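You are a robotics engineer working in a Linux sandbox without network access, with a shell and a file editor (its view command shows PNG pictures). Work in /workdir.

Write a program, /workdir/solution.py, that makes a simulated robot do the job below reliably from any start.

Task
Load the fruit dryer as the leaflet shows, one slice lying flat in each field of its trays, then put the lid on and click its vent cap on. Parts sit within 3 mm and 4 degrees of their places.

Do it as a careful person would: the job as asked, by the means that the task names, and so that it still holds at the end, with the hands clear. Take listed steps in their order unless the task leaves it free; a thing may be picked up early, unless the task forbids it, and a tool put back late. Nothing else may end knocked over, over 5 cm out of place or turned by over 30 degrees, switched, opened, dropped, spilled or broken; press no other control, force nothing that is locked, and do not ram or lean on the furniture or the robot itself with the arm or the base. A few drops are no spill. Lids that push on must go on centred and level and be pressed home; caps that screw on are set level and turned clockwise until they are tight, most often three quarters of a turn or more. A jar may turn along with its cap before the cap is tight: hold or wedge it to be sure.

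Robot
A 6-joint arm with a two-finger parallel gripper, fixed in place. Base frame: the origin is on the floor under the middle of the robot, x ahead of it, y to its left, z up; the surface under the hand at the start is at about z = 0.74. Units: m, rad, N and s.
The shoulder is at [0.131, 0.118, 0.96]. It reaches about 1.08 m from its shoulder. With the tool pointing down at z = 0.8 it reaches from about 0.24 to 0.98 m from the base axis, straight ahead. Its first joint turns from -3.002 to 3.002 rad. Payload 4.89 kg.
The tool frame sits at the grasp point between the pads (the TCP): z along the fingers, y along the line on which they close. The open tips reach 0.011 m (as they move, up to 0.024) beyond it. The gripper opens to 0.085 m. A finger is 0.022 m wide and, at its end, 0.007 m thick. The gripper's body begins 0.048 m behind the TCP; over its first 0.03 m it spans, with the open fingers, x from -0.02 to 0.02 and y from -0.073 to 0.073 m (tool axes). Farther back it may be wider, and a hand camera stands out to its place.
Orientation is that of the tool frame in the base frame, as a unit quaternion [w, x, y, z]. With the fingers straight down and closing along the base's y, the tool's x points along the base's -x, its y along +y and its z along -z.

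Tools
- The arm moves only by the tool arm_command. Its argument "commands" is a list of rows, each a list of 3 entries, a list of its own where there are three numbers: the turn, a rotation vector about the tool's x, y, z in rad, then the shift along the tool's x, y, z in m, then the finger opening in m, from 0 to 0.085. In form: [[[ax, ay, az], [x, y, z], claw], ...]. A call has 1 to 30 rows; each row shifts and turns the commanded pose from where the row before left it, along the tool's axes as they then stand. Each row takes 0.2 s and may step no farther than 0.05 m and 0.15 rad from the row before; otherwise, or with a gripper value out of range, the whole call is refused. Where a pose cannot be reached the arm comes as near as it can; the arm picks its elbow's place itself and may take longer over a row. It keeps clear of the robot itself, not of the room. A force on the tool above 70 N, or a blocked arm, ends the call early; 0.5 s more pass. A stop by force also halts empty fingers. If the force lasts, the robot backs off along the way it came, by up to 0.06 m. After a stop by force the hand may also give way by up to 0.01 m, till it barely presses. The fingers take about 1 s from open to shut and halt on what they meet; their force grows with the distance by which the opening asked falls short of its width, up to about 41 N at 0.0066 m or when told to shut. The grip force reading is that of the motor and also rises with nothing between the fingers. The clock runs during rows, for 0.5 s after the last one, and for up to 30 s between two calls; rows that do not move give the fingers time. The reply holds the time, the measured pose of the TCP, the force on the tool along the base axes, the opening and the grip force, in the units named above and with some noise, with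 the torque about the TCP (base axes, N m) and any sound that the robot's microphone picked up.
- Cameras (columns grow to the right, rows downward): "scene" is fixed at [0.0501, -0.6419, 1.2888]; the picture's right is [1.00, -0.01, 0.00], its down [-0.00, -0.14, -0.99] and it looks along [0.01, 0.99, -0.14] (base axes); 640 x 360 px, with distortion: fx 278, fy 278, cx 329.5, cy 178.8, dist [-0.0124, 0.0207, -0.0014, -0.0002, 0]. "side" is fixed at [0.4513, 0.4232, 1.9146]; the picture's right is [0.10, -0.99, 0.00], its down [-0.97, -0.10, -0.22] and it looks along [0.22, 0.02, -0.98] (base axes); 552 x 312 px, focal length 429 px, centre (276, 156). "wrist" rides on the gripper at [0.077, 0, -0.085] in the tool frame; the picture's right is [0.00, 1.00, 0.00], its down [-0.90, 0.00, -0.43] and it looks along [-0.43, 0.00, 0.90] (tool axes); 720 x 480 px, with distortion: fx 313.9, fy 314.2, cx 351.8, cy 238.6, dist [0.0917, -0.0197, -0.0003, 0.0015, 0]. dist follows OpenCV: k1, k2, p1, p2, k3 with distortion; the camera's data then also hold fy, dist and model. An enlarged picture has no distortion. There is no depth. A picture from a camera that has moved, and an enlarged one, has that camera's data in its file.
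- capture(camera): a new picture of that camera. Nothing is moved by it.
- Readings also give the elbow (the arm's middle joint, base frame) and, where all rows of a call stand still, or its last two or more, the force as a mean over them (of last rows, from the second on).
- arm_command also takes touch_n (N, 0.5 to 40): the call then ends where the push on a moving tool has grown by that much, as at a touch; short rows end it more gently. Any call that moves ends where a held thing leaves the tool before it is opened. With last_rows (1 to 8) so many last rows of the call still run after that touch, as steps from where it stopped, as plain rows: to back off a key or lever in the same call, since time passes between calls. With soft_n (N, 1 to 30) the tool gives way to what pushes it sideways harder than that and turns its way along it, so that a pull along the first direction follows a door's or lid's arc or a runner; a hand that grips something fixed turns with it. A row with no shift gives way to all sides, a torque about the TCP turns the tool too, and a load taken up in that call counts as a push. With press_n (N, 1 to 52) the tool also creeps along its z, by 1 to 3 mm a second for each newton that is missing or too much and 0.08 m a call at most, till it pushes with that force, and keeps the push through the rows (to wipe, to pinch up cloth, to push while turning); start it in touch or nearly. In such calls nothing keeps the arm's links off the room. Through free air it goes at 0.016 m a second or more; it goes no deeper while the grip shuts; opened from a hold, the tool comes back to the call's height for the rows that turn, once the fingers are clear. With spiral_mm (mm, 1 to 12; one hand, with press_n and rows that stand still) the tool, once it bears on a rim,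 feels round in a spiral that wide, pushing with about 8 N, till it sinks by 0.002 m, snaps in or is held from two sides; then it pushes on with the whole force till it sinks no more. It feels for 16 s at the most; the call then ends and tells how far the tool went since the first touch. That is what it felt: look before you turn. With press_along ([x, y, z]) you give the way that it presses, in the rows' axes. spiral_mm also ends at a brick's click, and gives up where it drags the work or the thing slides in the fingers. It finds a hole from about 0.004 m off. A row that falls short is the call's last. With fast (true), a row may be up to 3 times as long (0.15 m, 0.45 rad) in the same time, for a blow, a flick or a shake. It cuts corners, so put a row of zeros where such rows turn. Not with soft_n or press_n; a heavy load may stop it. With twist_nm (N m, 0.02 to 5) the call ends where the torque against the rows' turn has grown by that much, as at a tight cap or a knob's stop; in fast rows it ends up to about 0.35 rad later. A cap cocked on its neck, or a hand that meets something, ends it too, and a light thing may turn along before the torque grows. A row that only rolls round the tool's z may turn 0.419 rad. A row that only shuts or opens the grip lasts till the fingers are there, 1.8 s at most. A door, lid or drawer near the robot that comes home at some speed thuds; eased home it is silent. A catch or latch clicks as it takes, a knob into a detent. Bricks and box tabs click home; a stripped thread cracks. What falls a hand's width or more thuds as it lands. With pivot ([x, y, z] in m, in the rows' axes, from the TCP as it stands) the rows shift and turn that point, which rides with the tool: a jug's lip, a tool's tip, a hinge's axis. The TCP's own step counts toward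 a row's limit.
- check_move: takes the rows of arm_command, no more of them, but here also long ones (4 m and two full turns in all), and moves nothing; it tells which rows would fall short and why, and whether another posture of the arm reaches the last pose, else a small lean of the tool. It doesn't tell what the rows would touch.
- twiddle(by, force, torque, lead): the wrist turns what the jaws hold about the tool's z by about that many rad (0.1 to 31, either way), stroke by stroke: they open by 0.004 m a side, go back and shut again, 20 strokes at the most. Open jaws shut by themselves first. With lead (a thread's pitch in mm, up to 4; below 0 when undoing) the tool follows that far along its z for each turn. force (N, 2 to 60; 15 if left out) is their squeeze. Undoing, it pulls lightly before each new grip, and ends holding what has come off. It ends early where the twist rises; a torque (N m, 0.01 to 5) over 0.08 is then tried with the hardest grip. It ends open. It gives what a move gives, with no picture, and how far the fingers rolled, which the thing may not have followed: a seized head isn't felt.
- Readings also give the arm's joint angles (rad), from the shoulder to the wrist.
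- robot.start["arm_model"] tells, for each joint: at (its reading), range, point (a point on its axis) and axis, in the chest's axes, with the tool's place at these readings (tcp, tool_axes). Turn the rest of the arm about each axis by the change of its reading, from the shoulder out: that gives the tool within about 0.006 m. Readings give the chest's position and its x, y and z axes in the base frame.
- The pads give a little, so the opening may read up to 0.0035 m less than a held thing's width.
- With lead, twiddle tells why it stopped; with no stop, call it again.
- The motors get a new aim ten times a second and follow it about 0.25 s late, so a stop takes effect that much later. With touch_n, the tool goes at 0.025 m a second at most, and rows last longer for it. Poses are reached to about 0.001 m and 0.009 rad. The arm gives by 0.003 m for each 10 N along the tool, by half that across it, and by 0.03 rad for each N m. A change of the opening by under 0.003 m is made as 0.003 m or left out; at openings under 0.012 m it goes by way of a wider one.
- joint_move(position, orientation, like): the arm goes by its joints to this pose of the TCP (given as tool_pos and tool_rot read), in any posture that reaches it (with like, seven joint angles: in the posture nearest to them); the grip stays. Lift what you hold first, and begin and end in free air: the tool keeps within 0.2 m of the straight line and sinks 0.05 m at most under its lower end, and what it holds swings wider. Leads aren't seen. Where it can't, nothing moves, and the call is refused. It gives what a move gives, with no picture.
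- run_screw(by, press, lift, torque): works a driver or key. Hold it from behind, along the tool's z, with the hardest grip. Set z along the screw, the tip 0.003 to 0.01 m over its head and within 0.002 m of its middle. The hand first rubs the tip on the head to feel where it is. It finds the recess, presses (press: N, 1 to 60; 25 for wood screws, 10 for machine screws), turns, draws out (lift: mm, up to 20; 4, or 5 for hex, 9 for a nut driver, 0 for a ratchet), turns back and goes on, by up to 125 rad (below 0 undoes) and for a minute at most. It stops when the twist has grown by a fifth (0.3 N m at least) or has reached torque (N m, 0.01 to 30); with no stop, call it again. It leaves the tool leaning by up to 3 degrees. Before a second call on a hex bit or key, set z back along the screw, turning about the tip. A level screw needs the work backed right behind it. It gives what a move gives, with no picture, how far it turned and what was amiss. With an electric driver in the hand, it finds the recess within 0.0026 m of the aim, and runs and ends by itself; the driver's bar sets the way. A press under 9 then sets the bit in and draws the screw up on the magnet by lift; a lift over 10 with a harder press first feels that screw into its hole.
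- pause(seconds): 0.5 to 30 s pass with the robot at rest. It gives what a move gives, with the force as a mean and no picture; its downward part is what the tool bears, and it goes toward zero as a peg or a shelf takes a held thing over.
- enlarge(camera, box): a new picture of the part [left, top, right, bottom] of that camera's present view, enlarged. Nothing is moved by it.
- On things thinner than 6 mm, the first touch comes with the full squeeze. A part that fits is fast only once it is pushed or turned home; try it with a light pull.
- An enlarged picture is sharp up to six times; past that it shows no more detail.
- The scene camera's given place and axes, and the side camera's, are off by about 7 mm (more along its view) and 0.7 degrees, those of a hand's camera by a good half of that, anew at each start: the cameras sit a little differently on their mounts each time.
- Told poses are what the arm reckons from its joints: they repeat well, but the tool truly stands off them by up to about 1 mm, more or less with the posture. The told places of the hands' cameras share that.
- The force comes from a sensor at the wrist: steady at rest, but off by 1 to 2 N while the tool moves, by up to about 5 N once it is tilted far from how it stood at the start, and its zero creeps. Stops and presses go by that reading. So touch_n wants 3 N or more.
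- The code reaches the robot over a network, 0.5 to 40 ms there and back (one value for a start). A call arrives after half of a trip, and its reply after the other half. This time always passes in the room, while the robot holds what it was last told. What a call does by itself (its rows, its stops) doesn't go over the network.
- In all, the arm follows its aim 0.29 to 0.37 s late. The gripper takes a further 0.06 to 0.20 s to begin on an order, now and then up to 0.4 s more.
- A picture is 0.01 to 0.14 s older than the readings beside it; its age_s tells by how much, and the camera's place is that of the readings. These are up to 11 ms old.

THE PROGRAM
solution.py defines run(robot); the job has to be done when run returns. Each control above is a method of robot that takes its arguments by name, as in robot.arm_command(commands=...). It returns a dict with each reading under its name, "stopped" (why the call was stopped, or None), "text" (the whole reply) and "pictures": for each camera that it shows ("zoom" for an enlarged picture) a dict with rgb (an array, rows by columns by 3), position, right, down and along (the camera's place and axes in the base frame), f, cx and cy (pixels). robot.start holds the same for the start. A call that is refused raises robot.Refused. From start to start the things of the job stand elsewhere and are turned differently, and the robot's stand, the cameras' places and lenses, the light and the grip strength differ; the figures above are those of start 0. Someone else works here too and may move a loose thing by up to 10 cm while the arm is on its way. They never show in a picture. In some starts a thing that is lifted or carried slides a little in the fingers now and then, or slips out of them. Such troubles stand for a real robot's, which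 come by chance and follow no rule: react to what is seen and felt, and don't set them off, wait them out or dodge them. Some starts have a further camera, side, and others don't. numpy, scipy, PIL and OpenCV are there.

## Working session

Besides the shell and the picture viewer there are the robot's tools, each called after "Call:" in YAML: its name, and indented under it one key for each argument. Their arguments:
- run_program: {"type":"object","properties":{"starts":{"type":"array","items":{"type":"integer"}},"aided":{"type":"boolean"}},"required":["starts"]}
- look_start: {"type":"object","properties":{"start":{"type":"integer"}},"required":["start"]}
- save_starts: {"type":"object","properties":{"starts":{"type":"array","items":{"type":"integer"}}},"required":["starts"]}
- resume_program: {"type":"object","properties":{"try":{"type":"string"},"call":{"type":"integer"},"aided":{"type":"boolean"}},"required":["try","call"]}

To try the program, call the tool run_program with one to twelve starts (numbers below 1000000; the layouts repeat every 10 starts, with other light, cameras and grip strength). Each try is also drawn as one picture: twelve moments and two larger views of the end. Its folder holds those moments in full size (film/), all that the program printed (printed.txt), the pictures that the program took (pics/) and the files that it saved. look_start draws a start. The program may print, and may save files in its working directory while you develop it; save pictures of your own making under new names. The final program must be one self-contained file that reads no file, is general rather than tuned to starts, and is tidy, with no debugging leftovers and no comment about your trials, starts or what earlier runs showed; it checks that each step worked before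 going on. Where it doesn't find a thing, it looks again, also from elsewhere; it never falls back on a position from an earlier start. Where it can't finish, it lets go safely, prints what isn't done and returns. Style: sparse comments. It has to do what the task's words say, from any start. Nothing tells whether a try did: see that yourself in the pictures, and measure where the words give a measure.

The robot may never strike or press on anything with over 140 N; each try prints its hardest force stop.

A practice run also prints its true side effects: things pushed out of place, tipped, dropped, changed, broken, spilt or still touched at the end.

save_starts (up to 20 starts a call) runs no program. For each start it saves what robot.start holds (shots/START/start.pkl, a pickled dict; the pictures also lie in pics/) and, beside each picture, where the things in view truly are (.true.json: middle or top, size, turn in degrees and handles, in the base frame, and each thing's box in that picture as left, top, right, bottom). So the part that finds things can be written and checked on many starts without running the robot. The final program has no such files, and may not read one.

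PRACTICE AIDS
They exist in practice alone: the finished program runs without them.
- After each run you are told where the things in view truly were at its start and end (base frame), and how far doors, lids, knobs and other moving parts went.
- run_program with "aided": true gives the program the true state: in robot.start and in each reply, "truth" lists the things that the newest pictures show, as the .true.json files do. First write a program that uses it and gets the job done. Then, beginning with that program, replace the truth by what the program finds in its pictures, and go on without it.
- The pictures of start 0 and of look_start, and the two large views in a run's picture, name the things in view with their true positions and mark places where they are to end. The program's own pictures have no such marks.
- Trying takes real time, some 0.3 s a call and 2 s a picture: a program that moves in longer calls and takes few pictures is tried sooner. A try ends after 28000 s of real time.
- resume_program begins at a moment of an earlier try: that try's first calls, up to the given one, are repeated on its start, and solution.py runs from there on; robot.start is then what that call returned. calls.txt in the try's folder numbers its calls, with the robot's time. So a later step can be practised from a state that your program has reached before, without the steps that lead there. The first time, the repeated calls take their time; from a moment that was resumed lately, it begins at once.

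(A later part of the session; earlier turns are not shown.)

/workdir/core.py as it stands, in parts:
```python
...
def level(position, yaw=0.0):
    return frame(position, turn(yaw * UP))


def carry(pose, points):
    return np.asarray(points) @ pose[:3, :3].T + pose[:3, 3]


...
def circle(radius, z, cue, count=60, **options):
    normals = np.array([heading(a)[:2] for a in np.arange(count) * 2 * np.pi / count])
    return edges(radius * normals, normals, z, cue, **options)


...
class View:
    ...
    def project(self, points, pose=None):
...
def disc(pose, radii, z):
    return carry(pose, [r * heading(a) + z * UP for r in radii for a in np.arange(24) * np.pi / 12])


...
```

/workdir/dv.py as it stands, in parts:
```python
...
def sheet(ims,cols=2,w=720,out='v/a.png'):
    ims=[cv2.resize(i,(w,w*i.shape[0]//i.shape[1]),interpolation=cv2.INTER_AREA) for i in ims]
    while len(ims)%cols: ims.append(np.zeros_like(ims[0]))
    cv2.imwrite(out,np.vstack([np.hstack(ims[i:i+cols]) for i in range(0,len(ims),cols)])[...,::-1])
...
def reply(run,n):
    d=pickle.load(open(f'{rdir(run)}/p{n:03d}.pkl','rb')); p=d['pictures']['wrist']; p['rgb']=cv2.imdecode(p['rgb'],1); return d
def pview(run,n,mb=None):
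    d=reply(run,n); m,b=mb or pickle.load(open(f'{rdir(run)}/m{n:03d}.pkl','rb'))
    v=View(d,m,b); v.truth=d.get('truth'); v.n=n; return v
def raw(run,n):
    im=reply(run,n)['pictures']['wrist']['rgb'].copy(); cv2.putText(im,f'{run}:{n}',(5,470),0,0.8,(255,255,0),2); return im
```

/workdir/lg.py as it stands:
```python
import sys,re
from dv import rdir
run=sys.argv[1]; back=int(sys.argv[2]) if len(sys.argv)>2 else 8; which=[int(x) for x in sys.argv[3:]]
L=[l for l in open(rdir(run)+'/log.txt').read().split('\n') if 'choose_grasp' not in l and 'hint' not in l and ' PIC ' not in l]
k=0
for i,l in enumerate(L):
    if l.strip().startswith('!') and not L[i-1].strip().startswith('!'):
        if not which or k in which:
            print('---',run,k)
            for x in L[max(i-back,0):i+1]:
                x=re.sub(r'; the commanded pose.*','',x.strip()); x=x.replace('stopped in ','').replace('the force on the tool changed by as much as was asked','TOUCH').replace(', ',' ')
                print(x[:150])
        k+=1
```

```bash
cd /workdir && for s in 2 9; do grep -E 'RES|fit V(1[6-9]|2[0-9]) (120|956)' runs/017_start$s/log.txt | sed 's/^ *//' | cut -c1-330; done
```

```text
fit V16 956 [0.7705 0.4562 0.8175 y90.9 t0.2] -> [0.7705 0.4561 0.8182 y91.0 t0.2] sup 0.61 sp 1.25
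fit V17 956 [0.7701 0.4558 0.7984 y-88.8 t0.0] -> [0.7708 0.4557 0.7982 y-88.8 t0.0] sup 1.00 sp 0.12
fit V17 956 [0.7708 0.4557 0.7984 y-88.8 t0.0] -> [0.7708 0.4557 0.7981 y-88.8 t0.3] sup 1.00 sp 0.19
fit V18 120 [0.6039 0.8872 0.7402 y0.0 t0.0] -> [0.6034 0.8866 0.7401 y-0.0 t0.0] sup 1.00 sp 0.19
fit V19 120 [0.7699 0.4566 0.8426 y-140.6 t0.2] -> [0.7709 0.4564 0.8409 y-140.6 t0.2] sup 1.00 sp 0.07
fit V19 956 [0.7708 0.4557 0.7984 y-88.8 t0.0] -> [0.7705 0.4563 0.7984 y-88.9 t0.1] sup 0.64 sp 0.14
RES [0 0] [-0.5 -0.5 14.8] [0.2 0.  0.2] [0.4, 0.1, 2.0]
RES [0.8 0. ] [ 0.7  0.2 14.9] [-0.3 -0.  -0.3] [0.0, 0.1, 2.0]
RES [0.  0.8] [-0.2  0.4 14.9] [0.1 0.1 0.2] [0.0, -0.4, 2.1]
RES [-0.8  0. ] [-0.8  0.4 14.8] [ 0.2 -0.1  0.1] [0.6, 0.0, 1.9]
RES [-0.  -0.8] [-0.5 -1.   0.2] [ 0.1  0.  -0.3] [0.0, 0.3, 2.0]
RES [1.6 0. ] [ 1.6 -0.  16. ] [-0.2 -0.   0.1] [-0.1, 0.5, 2.0]
RES [0.  1.6] [-0.2  1.7 15.9] [-0.2 -0.   0.1] [0.0, 0.3, 2.2]
RES [-1.6  0. ] [-1.2 -0.1  1.4] [0.2 0.1 0. ] [0.2, -0.2, 1.2]
RES [-0.  -1.6] [ 0.1 -1.2 14.8] [0.3 0.  0. ] [-0.1, 0.6, 1.8]
RES [2.4 0. ] [ 2.4 -0.6 16.1] [-0.2  0.  -0. ] [-0.1, 0.8, 1.6]
RES [0.  2.4] [ 0.2  2.5 16. ] [0.3 0.  0. ] [-0.3, 0.2, 1.6]
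RES [-2.4  0. ] [-1.6  0.3 14.6] [-0.2 -0.3 -0. ] [0.2, 0.5, 2.2]
RES [-0.  -2.4] [-0.7 -2.8 15.9] [ 0.  -0.3  0. ] [0.1, 0.8, 1.9]
fit V20 120 [0.7697 0.4539 0.8415 y-140.9 t0.2] -> [0.7698 0.4537 0.8416 y-140.9 t0.2] sup 1.00 sp 0.07
fit V20 956 [0.7705 0.4563 0.7984 y-88.9 t0.0] -> [0.7699 0.4559 0.7981 y-88.8 t0.1] sup 0.79 sp 0.13
RES SP (2.5, 0) [ 2.6 -0.2 15.9] [-0.7 -0.3 -0.9] [ 0.3 -0.2  0. ] [0.4, 0.0, 2.9] stopped in row 3: it sank and bears again, or is held from two sides; the commanded pose is now the measured one ['the tool went since the first touch: [-0.0034, -0.0003, -0.0168]', 'heard: snap', 'stopped in row 3: it sank and bears again, or is 
fit V21 120 [0.7702 0.4562 0.8413 y-140.8 t0.2] -> [0.7701 0.4561 0.8414 y-140.8 t0.2] sup 1.00 sp 0.07
fit V21 956 [0.7699 0.4559 0.7984 y-88.8 t0.0] -> [0.7716 0.4604 0.7978 y-88.8 t0.1] sup 0.59 sp 0.14
RES SP (0, -2.5) [-0.4 -2.6  1.6] [ 0.  -1.3 -0.9] [-0.2  0.   0.9] [-0.2, 1.6, 0.5] stopped in row 3: it sank and bears again, or is held from two sides; the commanded pose is now the measured one ['the tool went since the first touch: [-0.0001, 0.0011, -0.0018]', 'stopped in row 3: it sank and bears again, or is held from two 
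fit V22 120 [0.7699 0.4547 0.8412 y-139.9 t0.2] -> [0.7700 0.4550 0.8413 y-139.9 t0.2] sup 1.00 sp 0.07
fit V22 956 [0.7699 0.4559 0.7984 y-88.8 t0.0] -> [0.7716 0.4594 0.7978 y-88.9 t0.1] sup 0.59 sp 0.14
RES SP (-2, 2) [-2.2  1.6  3.9] [ 0.3 -1.4 -1.3] [ 1.2  0.  -0.3] [-0.7, 0.8, 2.3] stopped in row 3: it sank and bears again, or is held from two sides; the commanded pose is now the measured one ['the tool went since the first touch: [0.0028, -0.0032, -0.0043]', 'stopped in row 3: it sank and bears again, or is held from two si
fit V23 120 [0.7712 0.4556 0.8409 y-141.2 t1.2] -> [0.7710 0.4556 0.8414 y-141.2 t1.2] sup 1.00 sp 0.07
fit V23 956 [0.7699 0.4559 0.7984 y-88.8 t0.0] -> [0.7724 0.4593 0.7985 y-88.9 t0.1] sup 0.54 sp 0.16
fit V16 956 [0.7673 0.4564 0.8181 y90.1 t0.1] -> [0.7675 0.4554 0.8187 y90.2 t1.0] sup 0.54 sp 1.02
fit V18 956 [0.5651 0.4404 0.7403 y82.9 t0.0] -> [0.5659 0.4412 0.7402 y83.1 t0.1] sup 1.00 sp 0.20
fit V19 956 [0.7677 0.4562 0.8183 y89.9 t0.2] -> [0.7682 0.4562 0.8188 y90.2 t0.7] sup 0.52 sp 1.01
fit V21 956 [0.5659 0.4412 0.7402 y83.1 t0.0] -> [0.5661 0.4421 0.7405 y83.3 t0.1] sup 1.00 sp 0.20
fit V23 956 [0.5660 0.4464 0.7407 y83.1 t0.0] -> [0.5671 0.4467 0.7406 y83.5 t0.1] sup 0.94 sp 0.16
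fit V23 120 [0.6940 0.2424 0.7407 y0.0 t0.0] -> [0.6923 0.2422 0.7408 y0.0 t0.0] sup 0.37 sp 0.16
fit V23 120 [0.7698 0.1592 0.7507 y0.0 t0.0] -> [0.7725 0.1572 0.7510 y0.0 t0.1] sup 1.00 sp 0.99
fit V24 956 [0.5666 0.4450 0.7407 y83.1 t0.0] -> [0.5671 0.4468 0.7405 y83.5 t0.1] sup 0.78 sp 0.26
fit V24 120 [0.6986 0.2490 0.7407 y0.0 t0.0] -> [0.6985 0.2486 0.7406 y0.0 t0.0] sup 0.52 sp 0.32
fit V24 120 [0.6086 0.1670 0.7407 y0.0 t0.0] -> [0.6082 0.1645 0.7408 y-0.0 t0.0] sup 0.39 sp 0.18
fit V24 120 [0.6046 0.0810 0.7407 y0.0 t0.0] -> [0.6019 0.0788 0.7408 y0.0 t0.0] sup 0.39 sp 0.18
fit V24 120 [0.6820 0.0784 0.7507 y0.0 t0.0] -> [0.6860 0.0774 0.7494 y0.0 t0.1] sup 1.00 sp 0.93
fit V24 120 [0.7700 0.1564 0.7507 y0.0 t0.0] -> [0.7739 0.1574 0.7509 y-0.0 t0.1] sup 1.00 sp 1.56
fit V24 120 [0.7680 0.0724 0.7507 y0.0 t0.0] -> [0.7400 0.0797 0.7953 y0.0 t0.8] sup 0.46 sp 1.62
fit V24 120 [0.5260 0.2524 0.7507 y0.0 t0.0] -> [0.5255 0.2546 0.7513 y0.0 t0.0] sup 1.00 sp 0.49
fit V25 956 [0.5664 0.4469 0.7407 y83.1 t0.0] -> [0.5667 0.4467 0.7407 y83.3 t0.0] sup 1.00 sp 0.20
fit V25 120 [0.5884 0.8849 0.7407 y0.0 t0.0] -> [0.5932 0.8998 0.7406 y-0.0 t0.0] sup 1.00 sp 0.49
fit V25 120 [0.6104 0.1649 0.7407 y0.0 t0.0] -> [0.6154 0.1567 0.7407 y0.0 t0.0] sup 0.57 sp 0.32
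fit V25 120 [0.5226 0.2550 0.7507 y0.0 t0.0] -> [0.5248 0.2545 0.7520 y0.0 t0.2] sup 1.00 sp 0.89
fit V25 120 [0.6906 0.2490 0.7507 y0.0 t0.0] -> [0.6880 0.2481 0.7562 y0.0 t0.8] sup 0.50 sp 1.96
fit V26 120 [0.5958 0.9062 0.7407 y0.0 t0.0] -> [0.5933 0.9000 0.7406 y-0.0 t0.0] sup 1.00 sp 0.29
fit V26 120 [0.5898 0.8922 0.7407 y0.0 t0.0] -> [0.5933 0.9000 0.7406 y-0.0 t0.0] sup 1.00 sp 0.29
fit V26 120 [0.5998 0.8942 0.7407 y0.0 t0.0] -> [0.5933 0.9000 0.7406 y-0.0 t0.0] sup 1.00 sp 0.29
fit V27 120 [0.7695 0.1570 0.7507 y0.0 t0.0] -> [0.7729 0.1578 0.7530 y0.0 t0.0] sup 0.73 sp 0.19
fit V27 120 [1.2375 0.2950 0.7507 y0.0 t0.0] -> [1.2205 0.2927 0.7635 y0.0 t0.5] sup 0.46 sp 4.66
fit V28 956 [0.5667 0.4467 0.7407 y83.3 t0.0] -> [0.5670 0.4469 0.7403 y83.5 t0.1] sup 1.00 sp 0.19
fit V29 956 [0.7676 0.4562 0.8176 y90.0 t0.3] -> [0.7672 0.4556 0.8174 y89.7 t0.3] sup 0.79 sp 1.07
RES [0 0] [-0.2  0.2 17.2] [-0.1 -0.2 -0.1] [0.4, 1.0, 0.1]
RES [0.8 0. ] [ 1.3 -0.1 17.1] [0.4 0.2 0. ] [0.1, 0.8, 0.5]
RES [0.  0.8] [ 0.4  0.9 17.2] [-0.2  0.2  0.1] [0.9, 1.4, 0.3]
RES [-0.8  0. ] [-1.  -0.6 17.1] [-0.  -0.4 -0.1] [0.9, 1.0, 0.2]
RES [-0.  -0.8] [-0.1 -0.5 17.2] [-0.2  0.2  0.1] [0.7, 0.9, 0.3]
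RES [1.6 0. ] [ 1.8  0.2 17. ] [0.4 0.1 0. ] [0.1, 1.0, -0.3]
RES [0.  1.6] [-0.6  1.  17.2] [-0.1  0.1 -0. ] [0.6, 1.1, 0.3]
RES [-1.6  0. ] [-1.7  0.4 17.2] [-0.1 -0.1  0.1] [0.4, 1.4, 0.3]
RES [-0.  -1.6] [ 0.5 -1.5 17.3] [-0.1 -0.1  0.1] [1.1, 1.0, 0.7]
RES [2.4 0. ] [ 2.   0.2 17.3] [-0.1 -0.1  0.1] [0.5, 0.9, 0.1]
RES [0.  2.4] [ 0.   2.  17.1] [-0.1 -0.1  0.1] [0.2, 1.0, -0.2]
RES [-2.4  0. ] [-2.1 -0.5 17.2] [ 0.4 -0.1 -0. ] [0.5, 1.4, 0.3]
RES [-0.  -2.4] [ 0.2 -1.9 17.1] [-0.1 -0.1  0.1] [0.7, 1.3, 0.3]
RES SP (2.5, 0) [ 1.9 -0.3 17.1] [ 2.9  0.6 16.6] [-0.  -0.1 -0.6] [-0.4, 2.0, 6.8] None ['the tool went since the first touch: [0.0008, 0.0005, -0.0004]']
RES SP (0, -2.5) [-0.2 -3.  17.1] [ 0.3 -2.  16.7] [-0.  -0.2 -0.3] [0.1, 1.4, 7.9] None ['the tool went since the first touch: [0.0005, 0.001, -0.0001]']
RES SP (-2, 2) [-1.8  1.4 17. ] [-1.3  2.4 16.5] [ 0.2 -0.1 -0.5] [-0.9, 0.7, 6.5] None ['the tool went since the first touch: [0.0006, 0.0011, -0.0001]']
```

```bash
cd /workdir; grep -n -A40 '> take  cap' runs/017_start9/log.txt | grep -v -e choose_grasp -e hint | sed 's/; the commanded pose.*//; s/the force on the tool changed by as much as was asked/TOUCH/' | cut -c1-150 | sed 's/^[0-9]*[-:] *//' | head -20; grep -E 'fit V3[0-9] ' runs/017_start9/log.txt | sed 's/^ *//'; python lg.py 17/9 12 2
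cat > t17.py <<'E'
from dv import *
sheet([raw('17/9',n) for n in (16,29,32,33)]+[raw('17/2',n) for n in (19,21)])
E
python t17.py
```

```text
> take  cap [0.5933 0.9000 0.7406 y-0.0 t0.0] ((0.9879 0.0000) (1.1379 0.0000) (0.8379 0.0000) (1.2879 0.0000) (0.6879 0.0000) (0.9879 0.0500) (1.
#92 t179.2 n21 [0.5901, 0.8901, 0.8171] F [-0.2, 1.3, -0.7] w 0.0563 0.0
#93 PIC 31
fit V31 120 [0.5933 0.9000 0.7406 y-0.0 t0.0] -> [0.5924 0.8995 0.7407 y0.0 t0.0] sup 1.00 sp 0.19
#94 t182.6 n14 [0.5893, 0.8897, 0.7662] F [-0.6, 0.6, 0.0] w 0.0563 0.0
< lower  [0.5895 0.8896 0.7663 y73.8 t142.8] 0.0000 = -0.0001
#95 t184.1 n1 [0.5893, 0.8897, 0.7664] F [0.1, 1.1, 0.4] w 0.0378 21.8
> carry_to  [0.7678 0.4628 0.8167 y-131.7 t0.0]
#96 t188.0 n16 [0.7606, 0.4542, 0.8693] F [-0.2, 1.1, -0.5] w 0.0378 22.1
> check_hold 
#97 PIC 32
fit V32 120 [0.7675 0.4618 0.8436 y-131.8 t0.2] -> [0.7668 0.4620 0.8428 y-131.8 t0.2] sup 1.00 sp 0.06
< check_hold = V32
> follow_stack  V32
fit V32 956 [0.7678 0.4628 0.7987 y-90.0 t0.0] -> [0.7678 0.4675 0.7988 y-90.0 t0.1] sup 0.83 sp 0.14
< follow_stack = True
#98 t189.0 n1 [0.7618, 0.4599, 0.8655] F [0.5, 0.6, -0.2] w 0.0378 21.5
#99 t191.1 n22 [0.7615, 0.4598, 0.8604] F [0.4, 1.0, 0.1] w 0.0378 21.2 stopped in row 8: TOUCH
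RES [0 0] [-0.2  0.2 17.2] [-0.1 -0.2 -0.1] [0.4, 1.0, 0.1]
#100 t192.2 n2 [0.7617, 0.4597, 0.8673] F [1.0, 1.1, -0.5] w 0.0378 22.3
fit V30 956 [0.7675 0.4562 0.7987 y-90.0 t0.0] -> [0.7678 0.4628 0.7987 y-90.0 t0.1] sup 0.72 sp 0.13
fit V30 956 [0.7678 0.4628 0.7987 y-90.0 t0.0] -> [0.7678 0.4625 0.7986 y-90.1 t0.7] sup 0.64 sp 0.24
fit V31 120 [0.5933 0.9000 0.7406 y-0.0 t0.0] -> [0.5924 0.8995 0.7407 y0.0 t0.0] sup 1.00 sp 0.19
fit V32 120 [0.7675 0.4618 0.8436 y-131.8 t0.2] -> [0.7668 0.4620 0.8428 y-131.8 t0.2] sup 1.00 sp 0.06
fit V32 956 [0.7678 0.4628 0.7987 y-90.0 t0.0] -> [0.7678 0.4675 0.7988 y-90.0 t0.1] sup 0.83 sp 0.14
fit V33 120 [0.7678 0.4654 0.8413 y-131.7 t0.1] -> [0.7680 0.4652 0.8418 y-131.7 t0.1] sup 1.00 sp 0.06
fit V33 956 [0.7678 0.4675 0.7987 y-90.0 t0.0] -> [0.7678 0.4718 0.7990 y-89.9 t0.1] sup 0.81 sp 0.16
fit V34 120 [0.7707 0.4676 0.8371 y-131.9 t0.0] -> [0.7706 0.4676 0.8370 y-131.9 t0.0] sup 1.00 sp 0.06
fit V34 956 [0.7678 0.4718 0.7987 y-89.9 t0.0] -> [0.7670 0.4712 0.7987 y-90.0 t0.0] sup 0.84 sp 0.15
fit V35 120 [0.7680 0.4651 0.8372 y-131.6 t0.2] -> [0.7680 0.4650 0.8371 y-131.6 t0.2] sup 1.00 sp 0.06
fit V35 956 [0.7670 0.4712 0.7987 y-90.0 t0.0] -> [0.7672 0.4706 0.7988 y-89.9 t0.0] sup 0.83 sp 0.16
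fit V36 120 [0.7665 0.4695 0.8376 y-131.3 t0.5] -> [0.7665 0.4697 0.8376 y-131.3 t0.5] sup 1.00 sp 0.06
fit V36 956 [0.7672 0.4706 0.7987 y-89.9 t0.0] -> [0.7672 0.4721 0.7987 y-90.0 t0.0] sup 0.82 sp 0.15
--- 17/9 2
fit V20 688 [0.7678 0.4562 0.7407 y-90.0 t0.0] -> [0.7677 0.4562 0.7409 y-90.0 t0.0] sup 1.00 sp 0.11
< follow_stack = True
< view_stack = V20
> take  lid [0.5659 0.4412 0.7402 y83.1 t0.0]
#59 t109.1 n7 [0.5651 0.4417 0.8826] F [-0.3 0.1 -0.6] w 0.0461 0.0
fit V21 956 [0.5659 0.4412 0.7402 y83.1 t0.0] -> [0.5661 0.4421 0.7405 y83.3 t0.1] sup 1.00 sp 0.20
#61 t110.4 n3 [0.5658 0.4429 0.8236] F [0.0 0.1 -0.2] w 0.0461 0.1
#62 t113.5 n12 [0.5661 0.4421 0.7832] F [0.0 0.1 0.1] w 0.0461 0.0
< lower  [0.5661 0.4421 0.7834 y173.3 t180.0] 0.0000 = -0.0002
#63 t114.7 n1 [0.566 0.4421 0.7833] F [-0.4 0.7 0.0] w 0.0282 21.6
> carry_to  [0.7677 0.4562 0.7987 y90.0 t0.0]
#64 t116.1 n9 [0.5938 0.4443 0.8617] F [-0.5 -0.3 -0.6] w 0.0 17.8 row 4: the held thing left the tool
! carry_to Mishap('a move was cut short: row 4: the held thing left the tool
```

View /workdir/v/a.png

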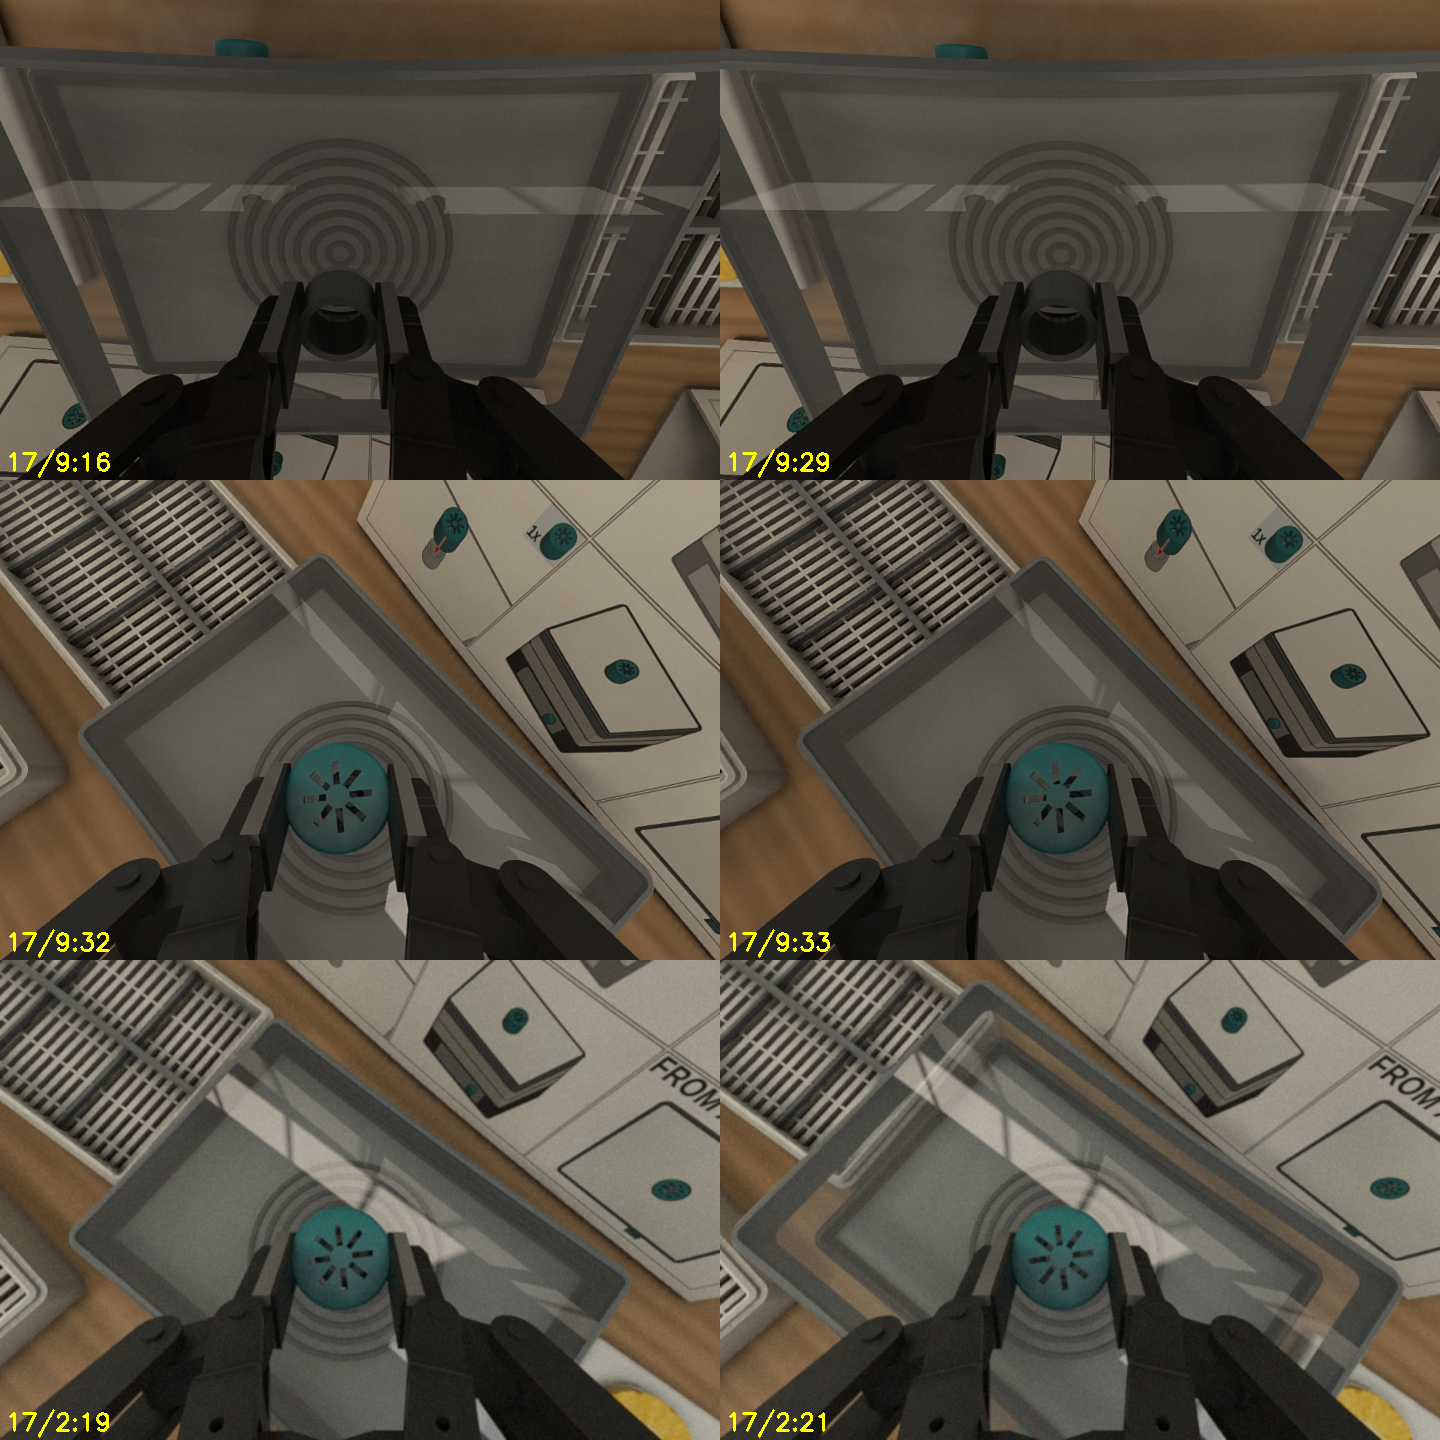

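```bash
cd /workdir && cat > t18.py <<'E'
from dv import *
ims=[]
for run,n,p in (('16/5',27,(0.7729,0.4250,0.853,-88.8)),('16/2',27,(0.7699,0.4561,0.8543,-88.9)),('16/9',27,(0.7673,0.456,0.8545,-90)),('16/9',25,None),('16/5',25,None),('16/5',24,None)):
    v=pview(run,n); im=np.clip(v.rgb*255*1.3,0,255).astype(np.uint8)
    if p:
        pose=level(p[:3],np.radians(p[3])); c=v.project(carry(pose,[(0,0,0.03)]))[0].astype(int)
        crop=cv2.resize(im[c[1]-40:c[1]+40,c[0]-60:c[0]+60],None,fx=6,fy=6,interpolation=cv2.INTER_CUBIC)
        for r,z in ((0.014,0.036),(0.014,0.018),(0.011,0.036)):
            for q in v.project(disc(pose,[r],z)): cv2.circle(crop,tuple(((q-c+(60.5,40.5))*6).astype(int)),1,(255,0,0),-1)
        ims.append(crop)
    else: ims.append(im)
sheet(ims,cols=3,w=480)
print(list(reply('16/5',27).keys()))
E
python t18.py; grep -E 'fit V2[3-7] 956' runs/016_start[59]/log.txt | sed 's/.*fit/fit/'
```

```text
['stopped', 'text', 'time_s', 'tool_pos', 'tool_rot', 'ft_force', 'moment', 'width', 'gripper_force', 'joint angles', 'elbow', "joints allow a turn about the tool's z of", 'chest position', 'chest axes', 'truth', 'taken', 'pictures', 'n']
fit V24 956 [0.5757 0.4363 0.7391 y94.2 t0.0] -> [0.5742 0.4362 0.7387 y93.8 t0.1] sup 1.00 sp 0.20
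fit V25 956 [0.7724 0.4237 0.8732 y91.3 t0.0] -> [0.7727 0.4234 0.8736 y91.1 t0.5] sup 0.78 sp 1.24
fit V26 956 [0.7727 0.4239 0.8530 y-89.0 t0.0] -> [0.7729 0.4251 0.8528 y-88.8 t0.0] sup 0.95 sp 0.13
fit V26 956 [0.7729 0.4251 0.8530 y-88.8 t0.0] -> [0.7729 0.4252 0.8526 y-88.8 t0.3] sup 0.94 sp 0.21
fit V27 956 [0.7729 0.4251 0.8530 y-88.8 t0.0] -> [0.7729 0.4250 0.8529 y-88.8 t0.0] sup 0.92 sp 0.13
fit V24 956 [0.5647 0.4395 0.7404 y82.7 t0.0] -> [0.5652 0.4403 0.7400 y82.9 t0.2] sup 1.00 sp 0.20
fit V25 956 [0.7674 0.4563 0.8741 y90.3 t0.2] -> [0.7674 0.4566 0.8712 y90.3 t0.5] sup 0.68 sp 1.02
fit V26 956 [0.7670 0.4562 0.8545 y-89.8 t0.0] -> [0.7670 0.4568 0.8542 y-89.7 t0.0] sup 0.97 sp 0.12
fit V26 956 [0.7670 0.4568 0.8545 y-89.7 t0.0] -> [0.7670 0.4570 0.8541 y-89.7 t0.2] sup 0.97 sp 0.21
fit V27 956 [0.7670 0.4568 0.8545 y-89.7 t0.0] -> [0.7672 0.4567 0.8542 y-89.7 t0.0] sup 0.99 sp 0.12
```

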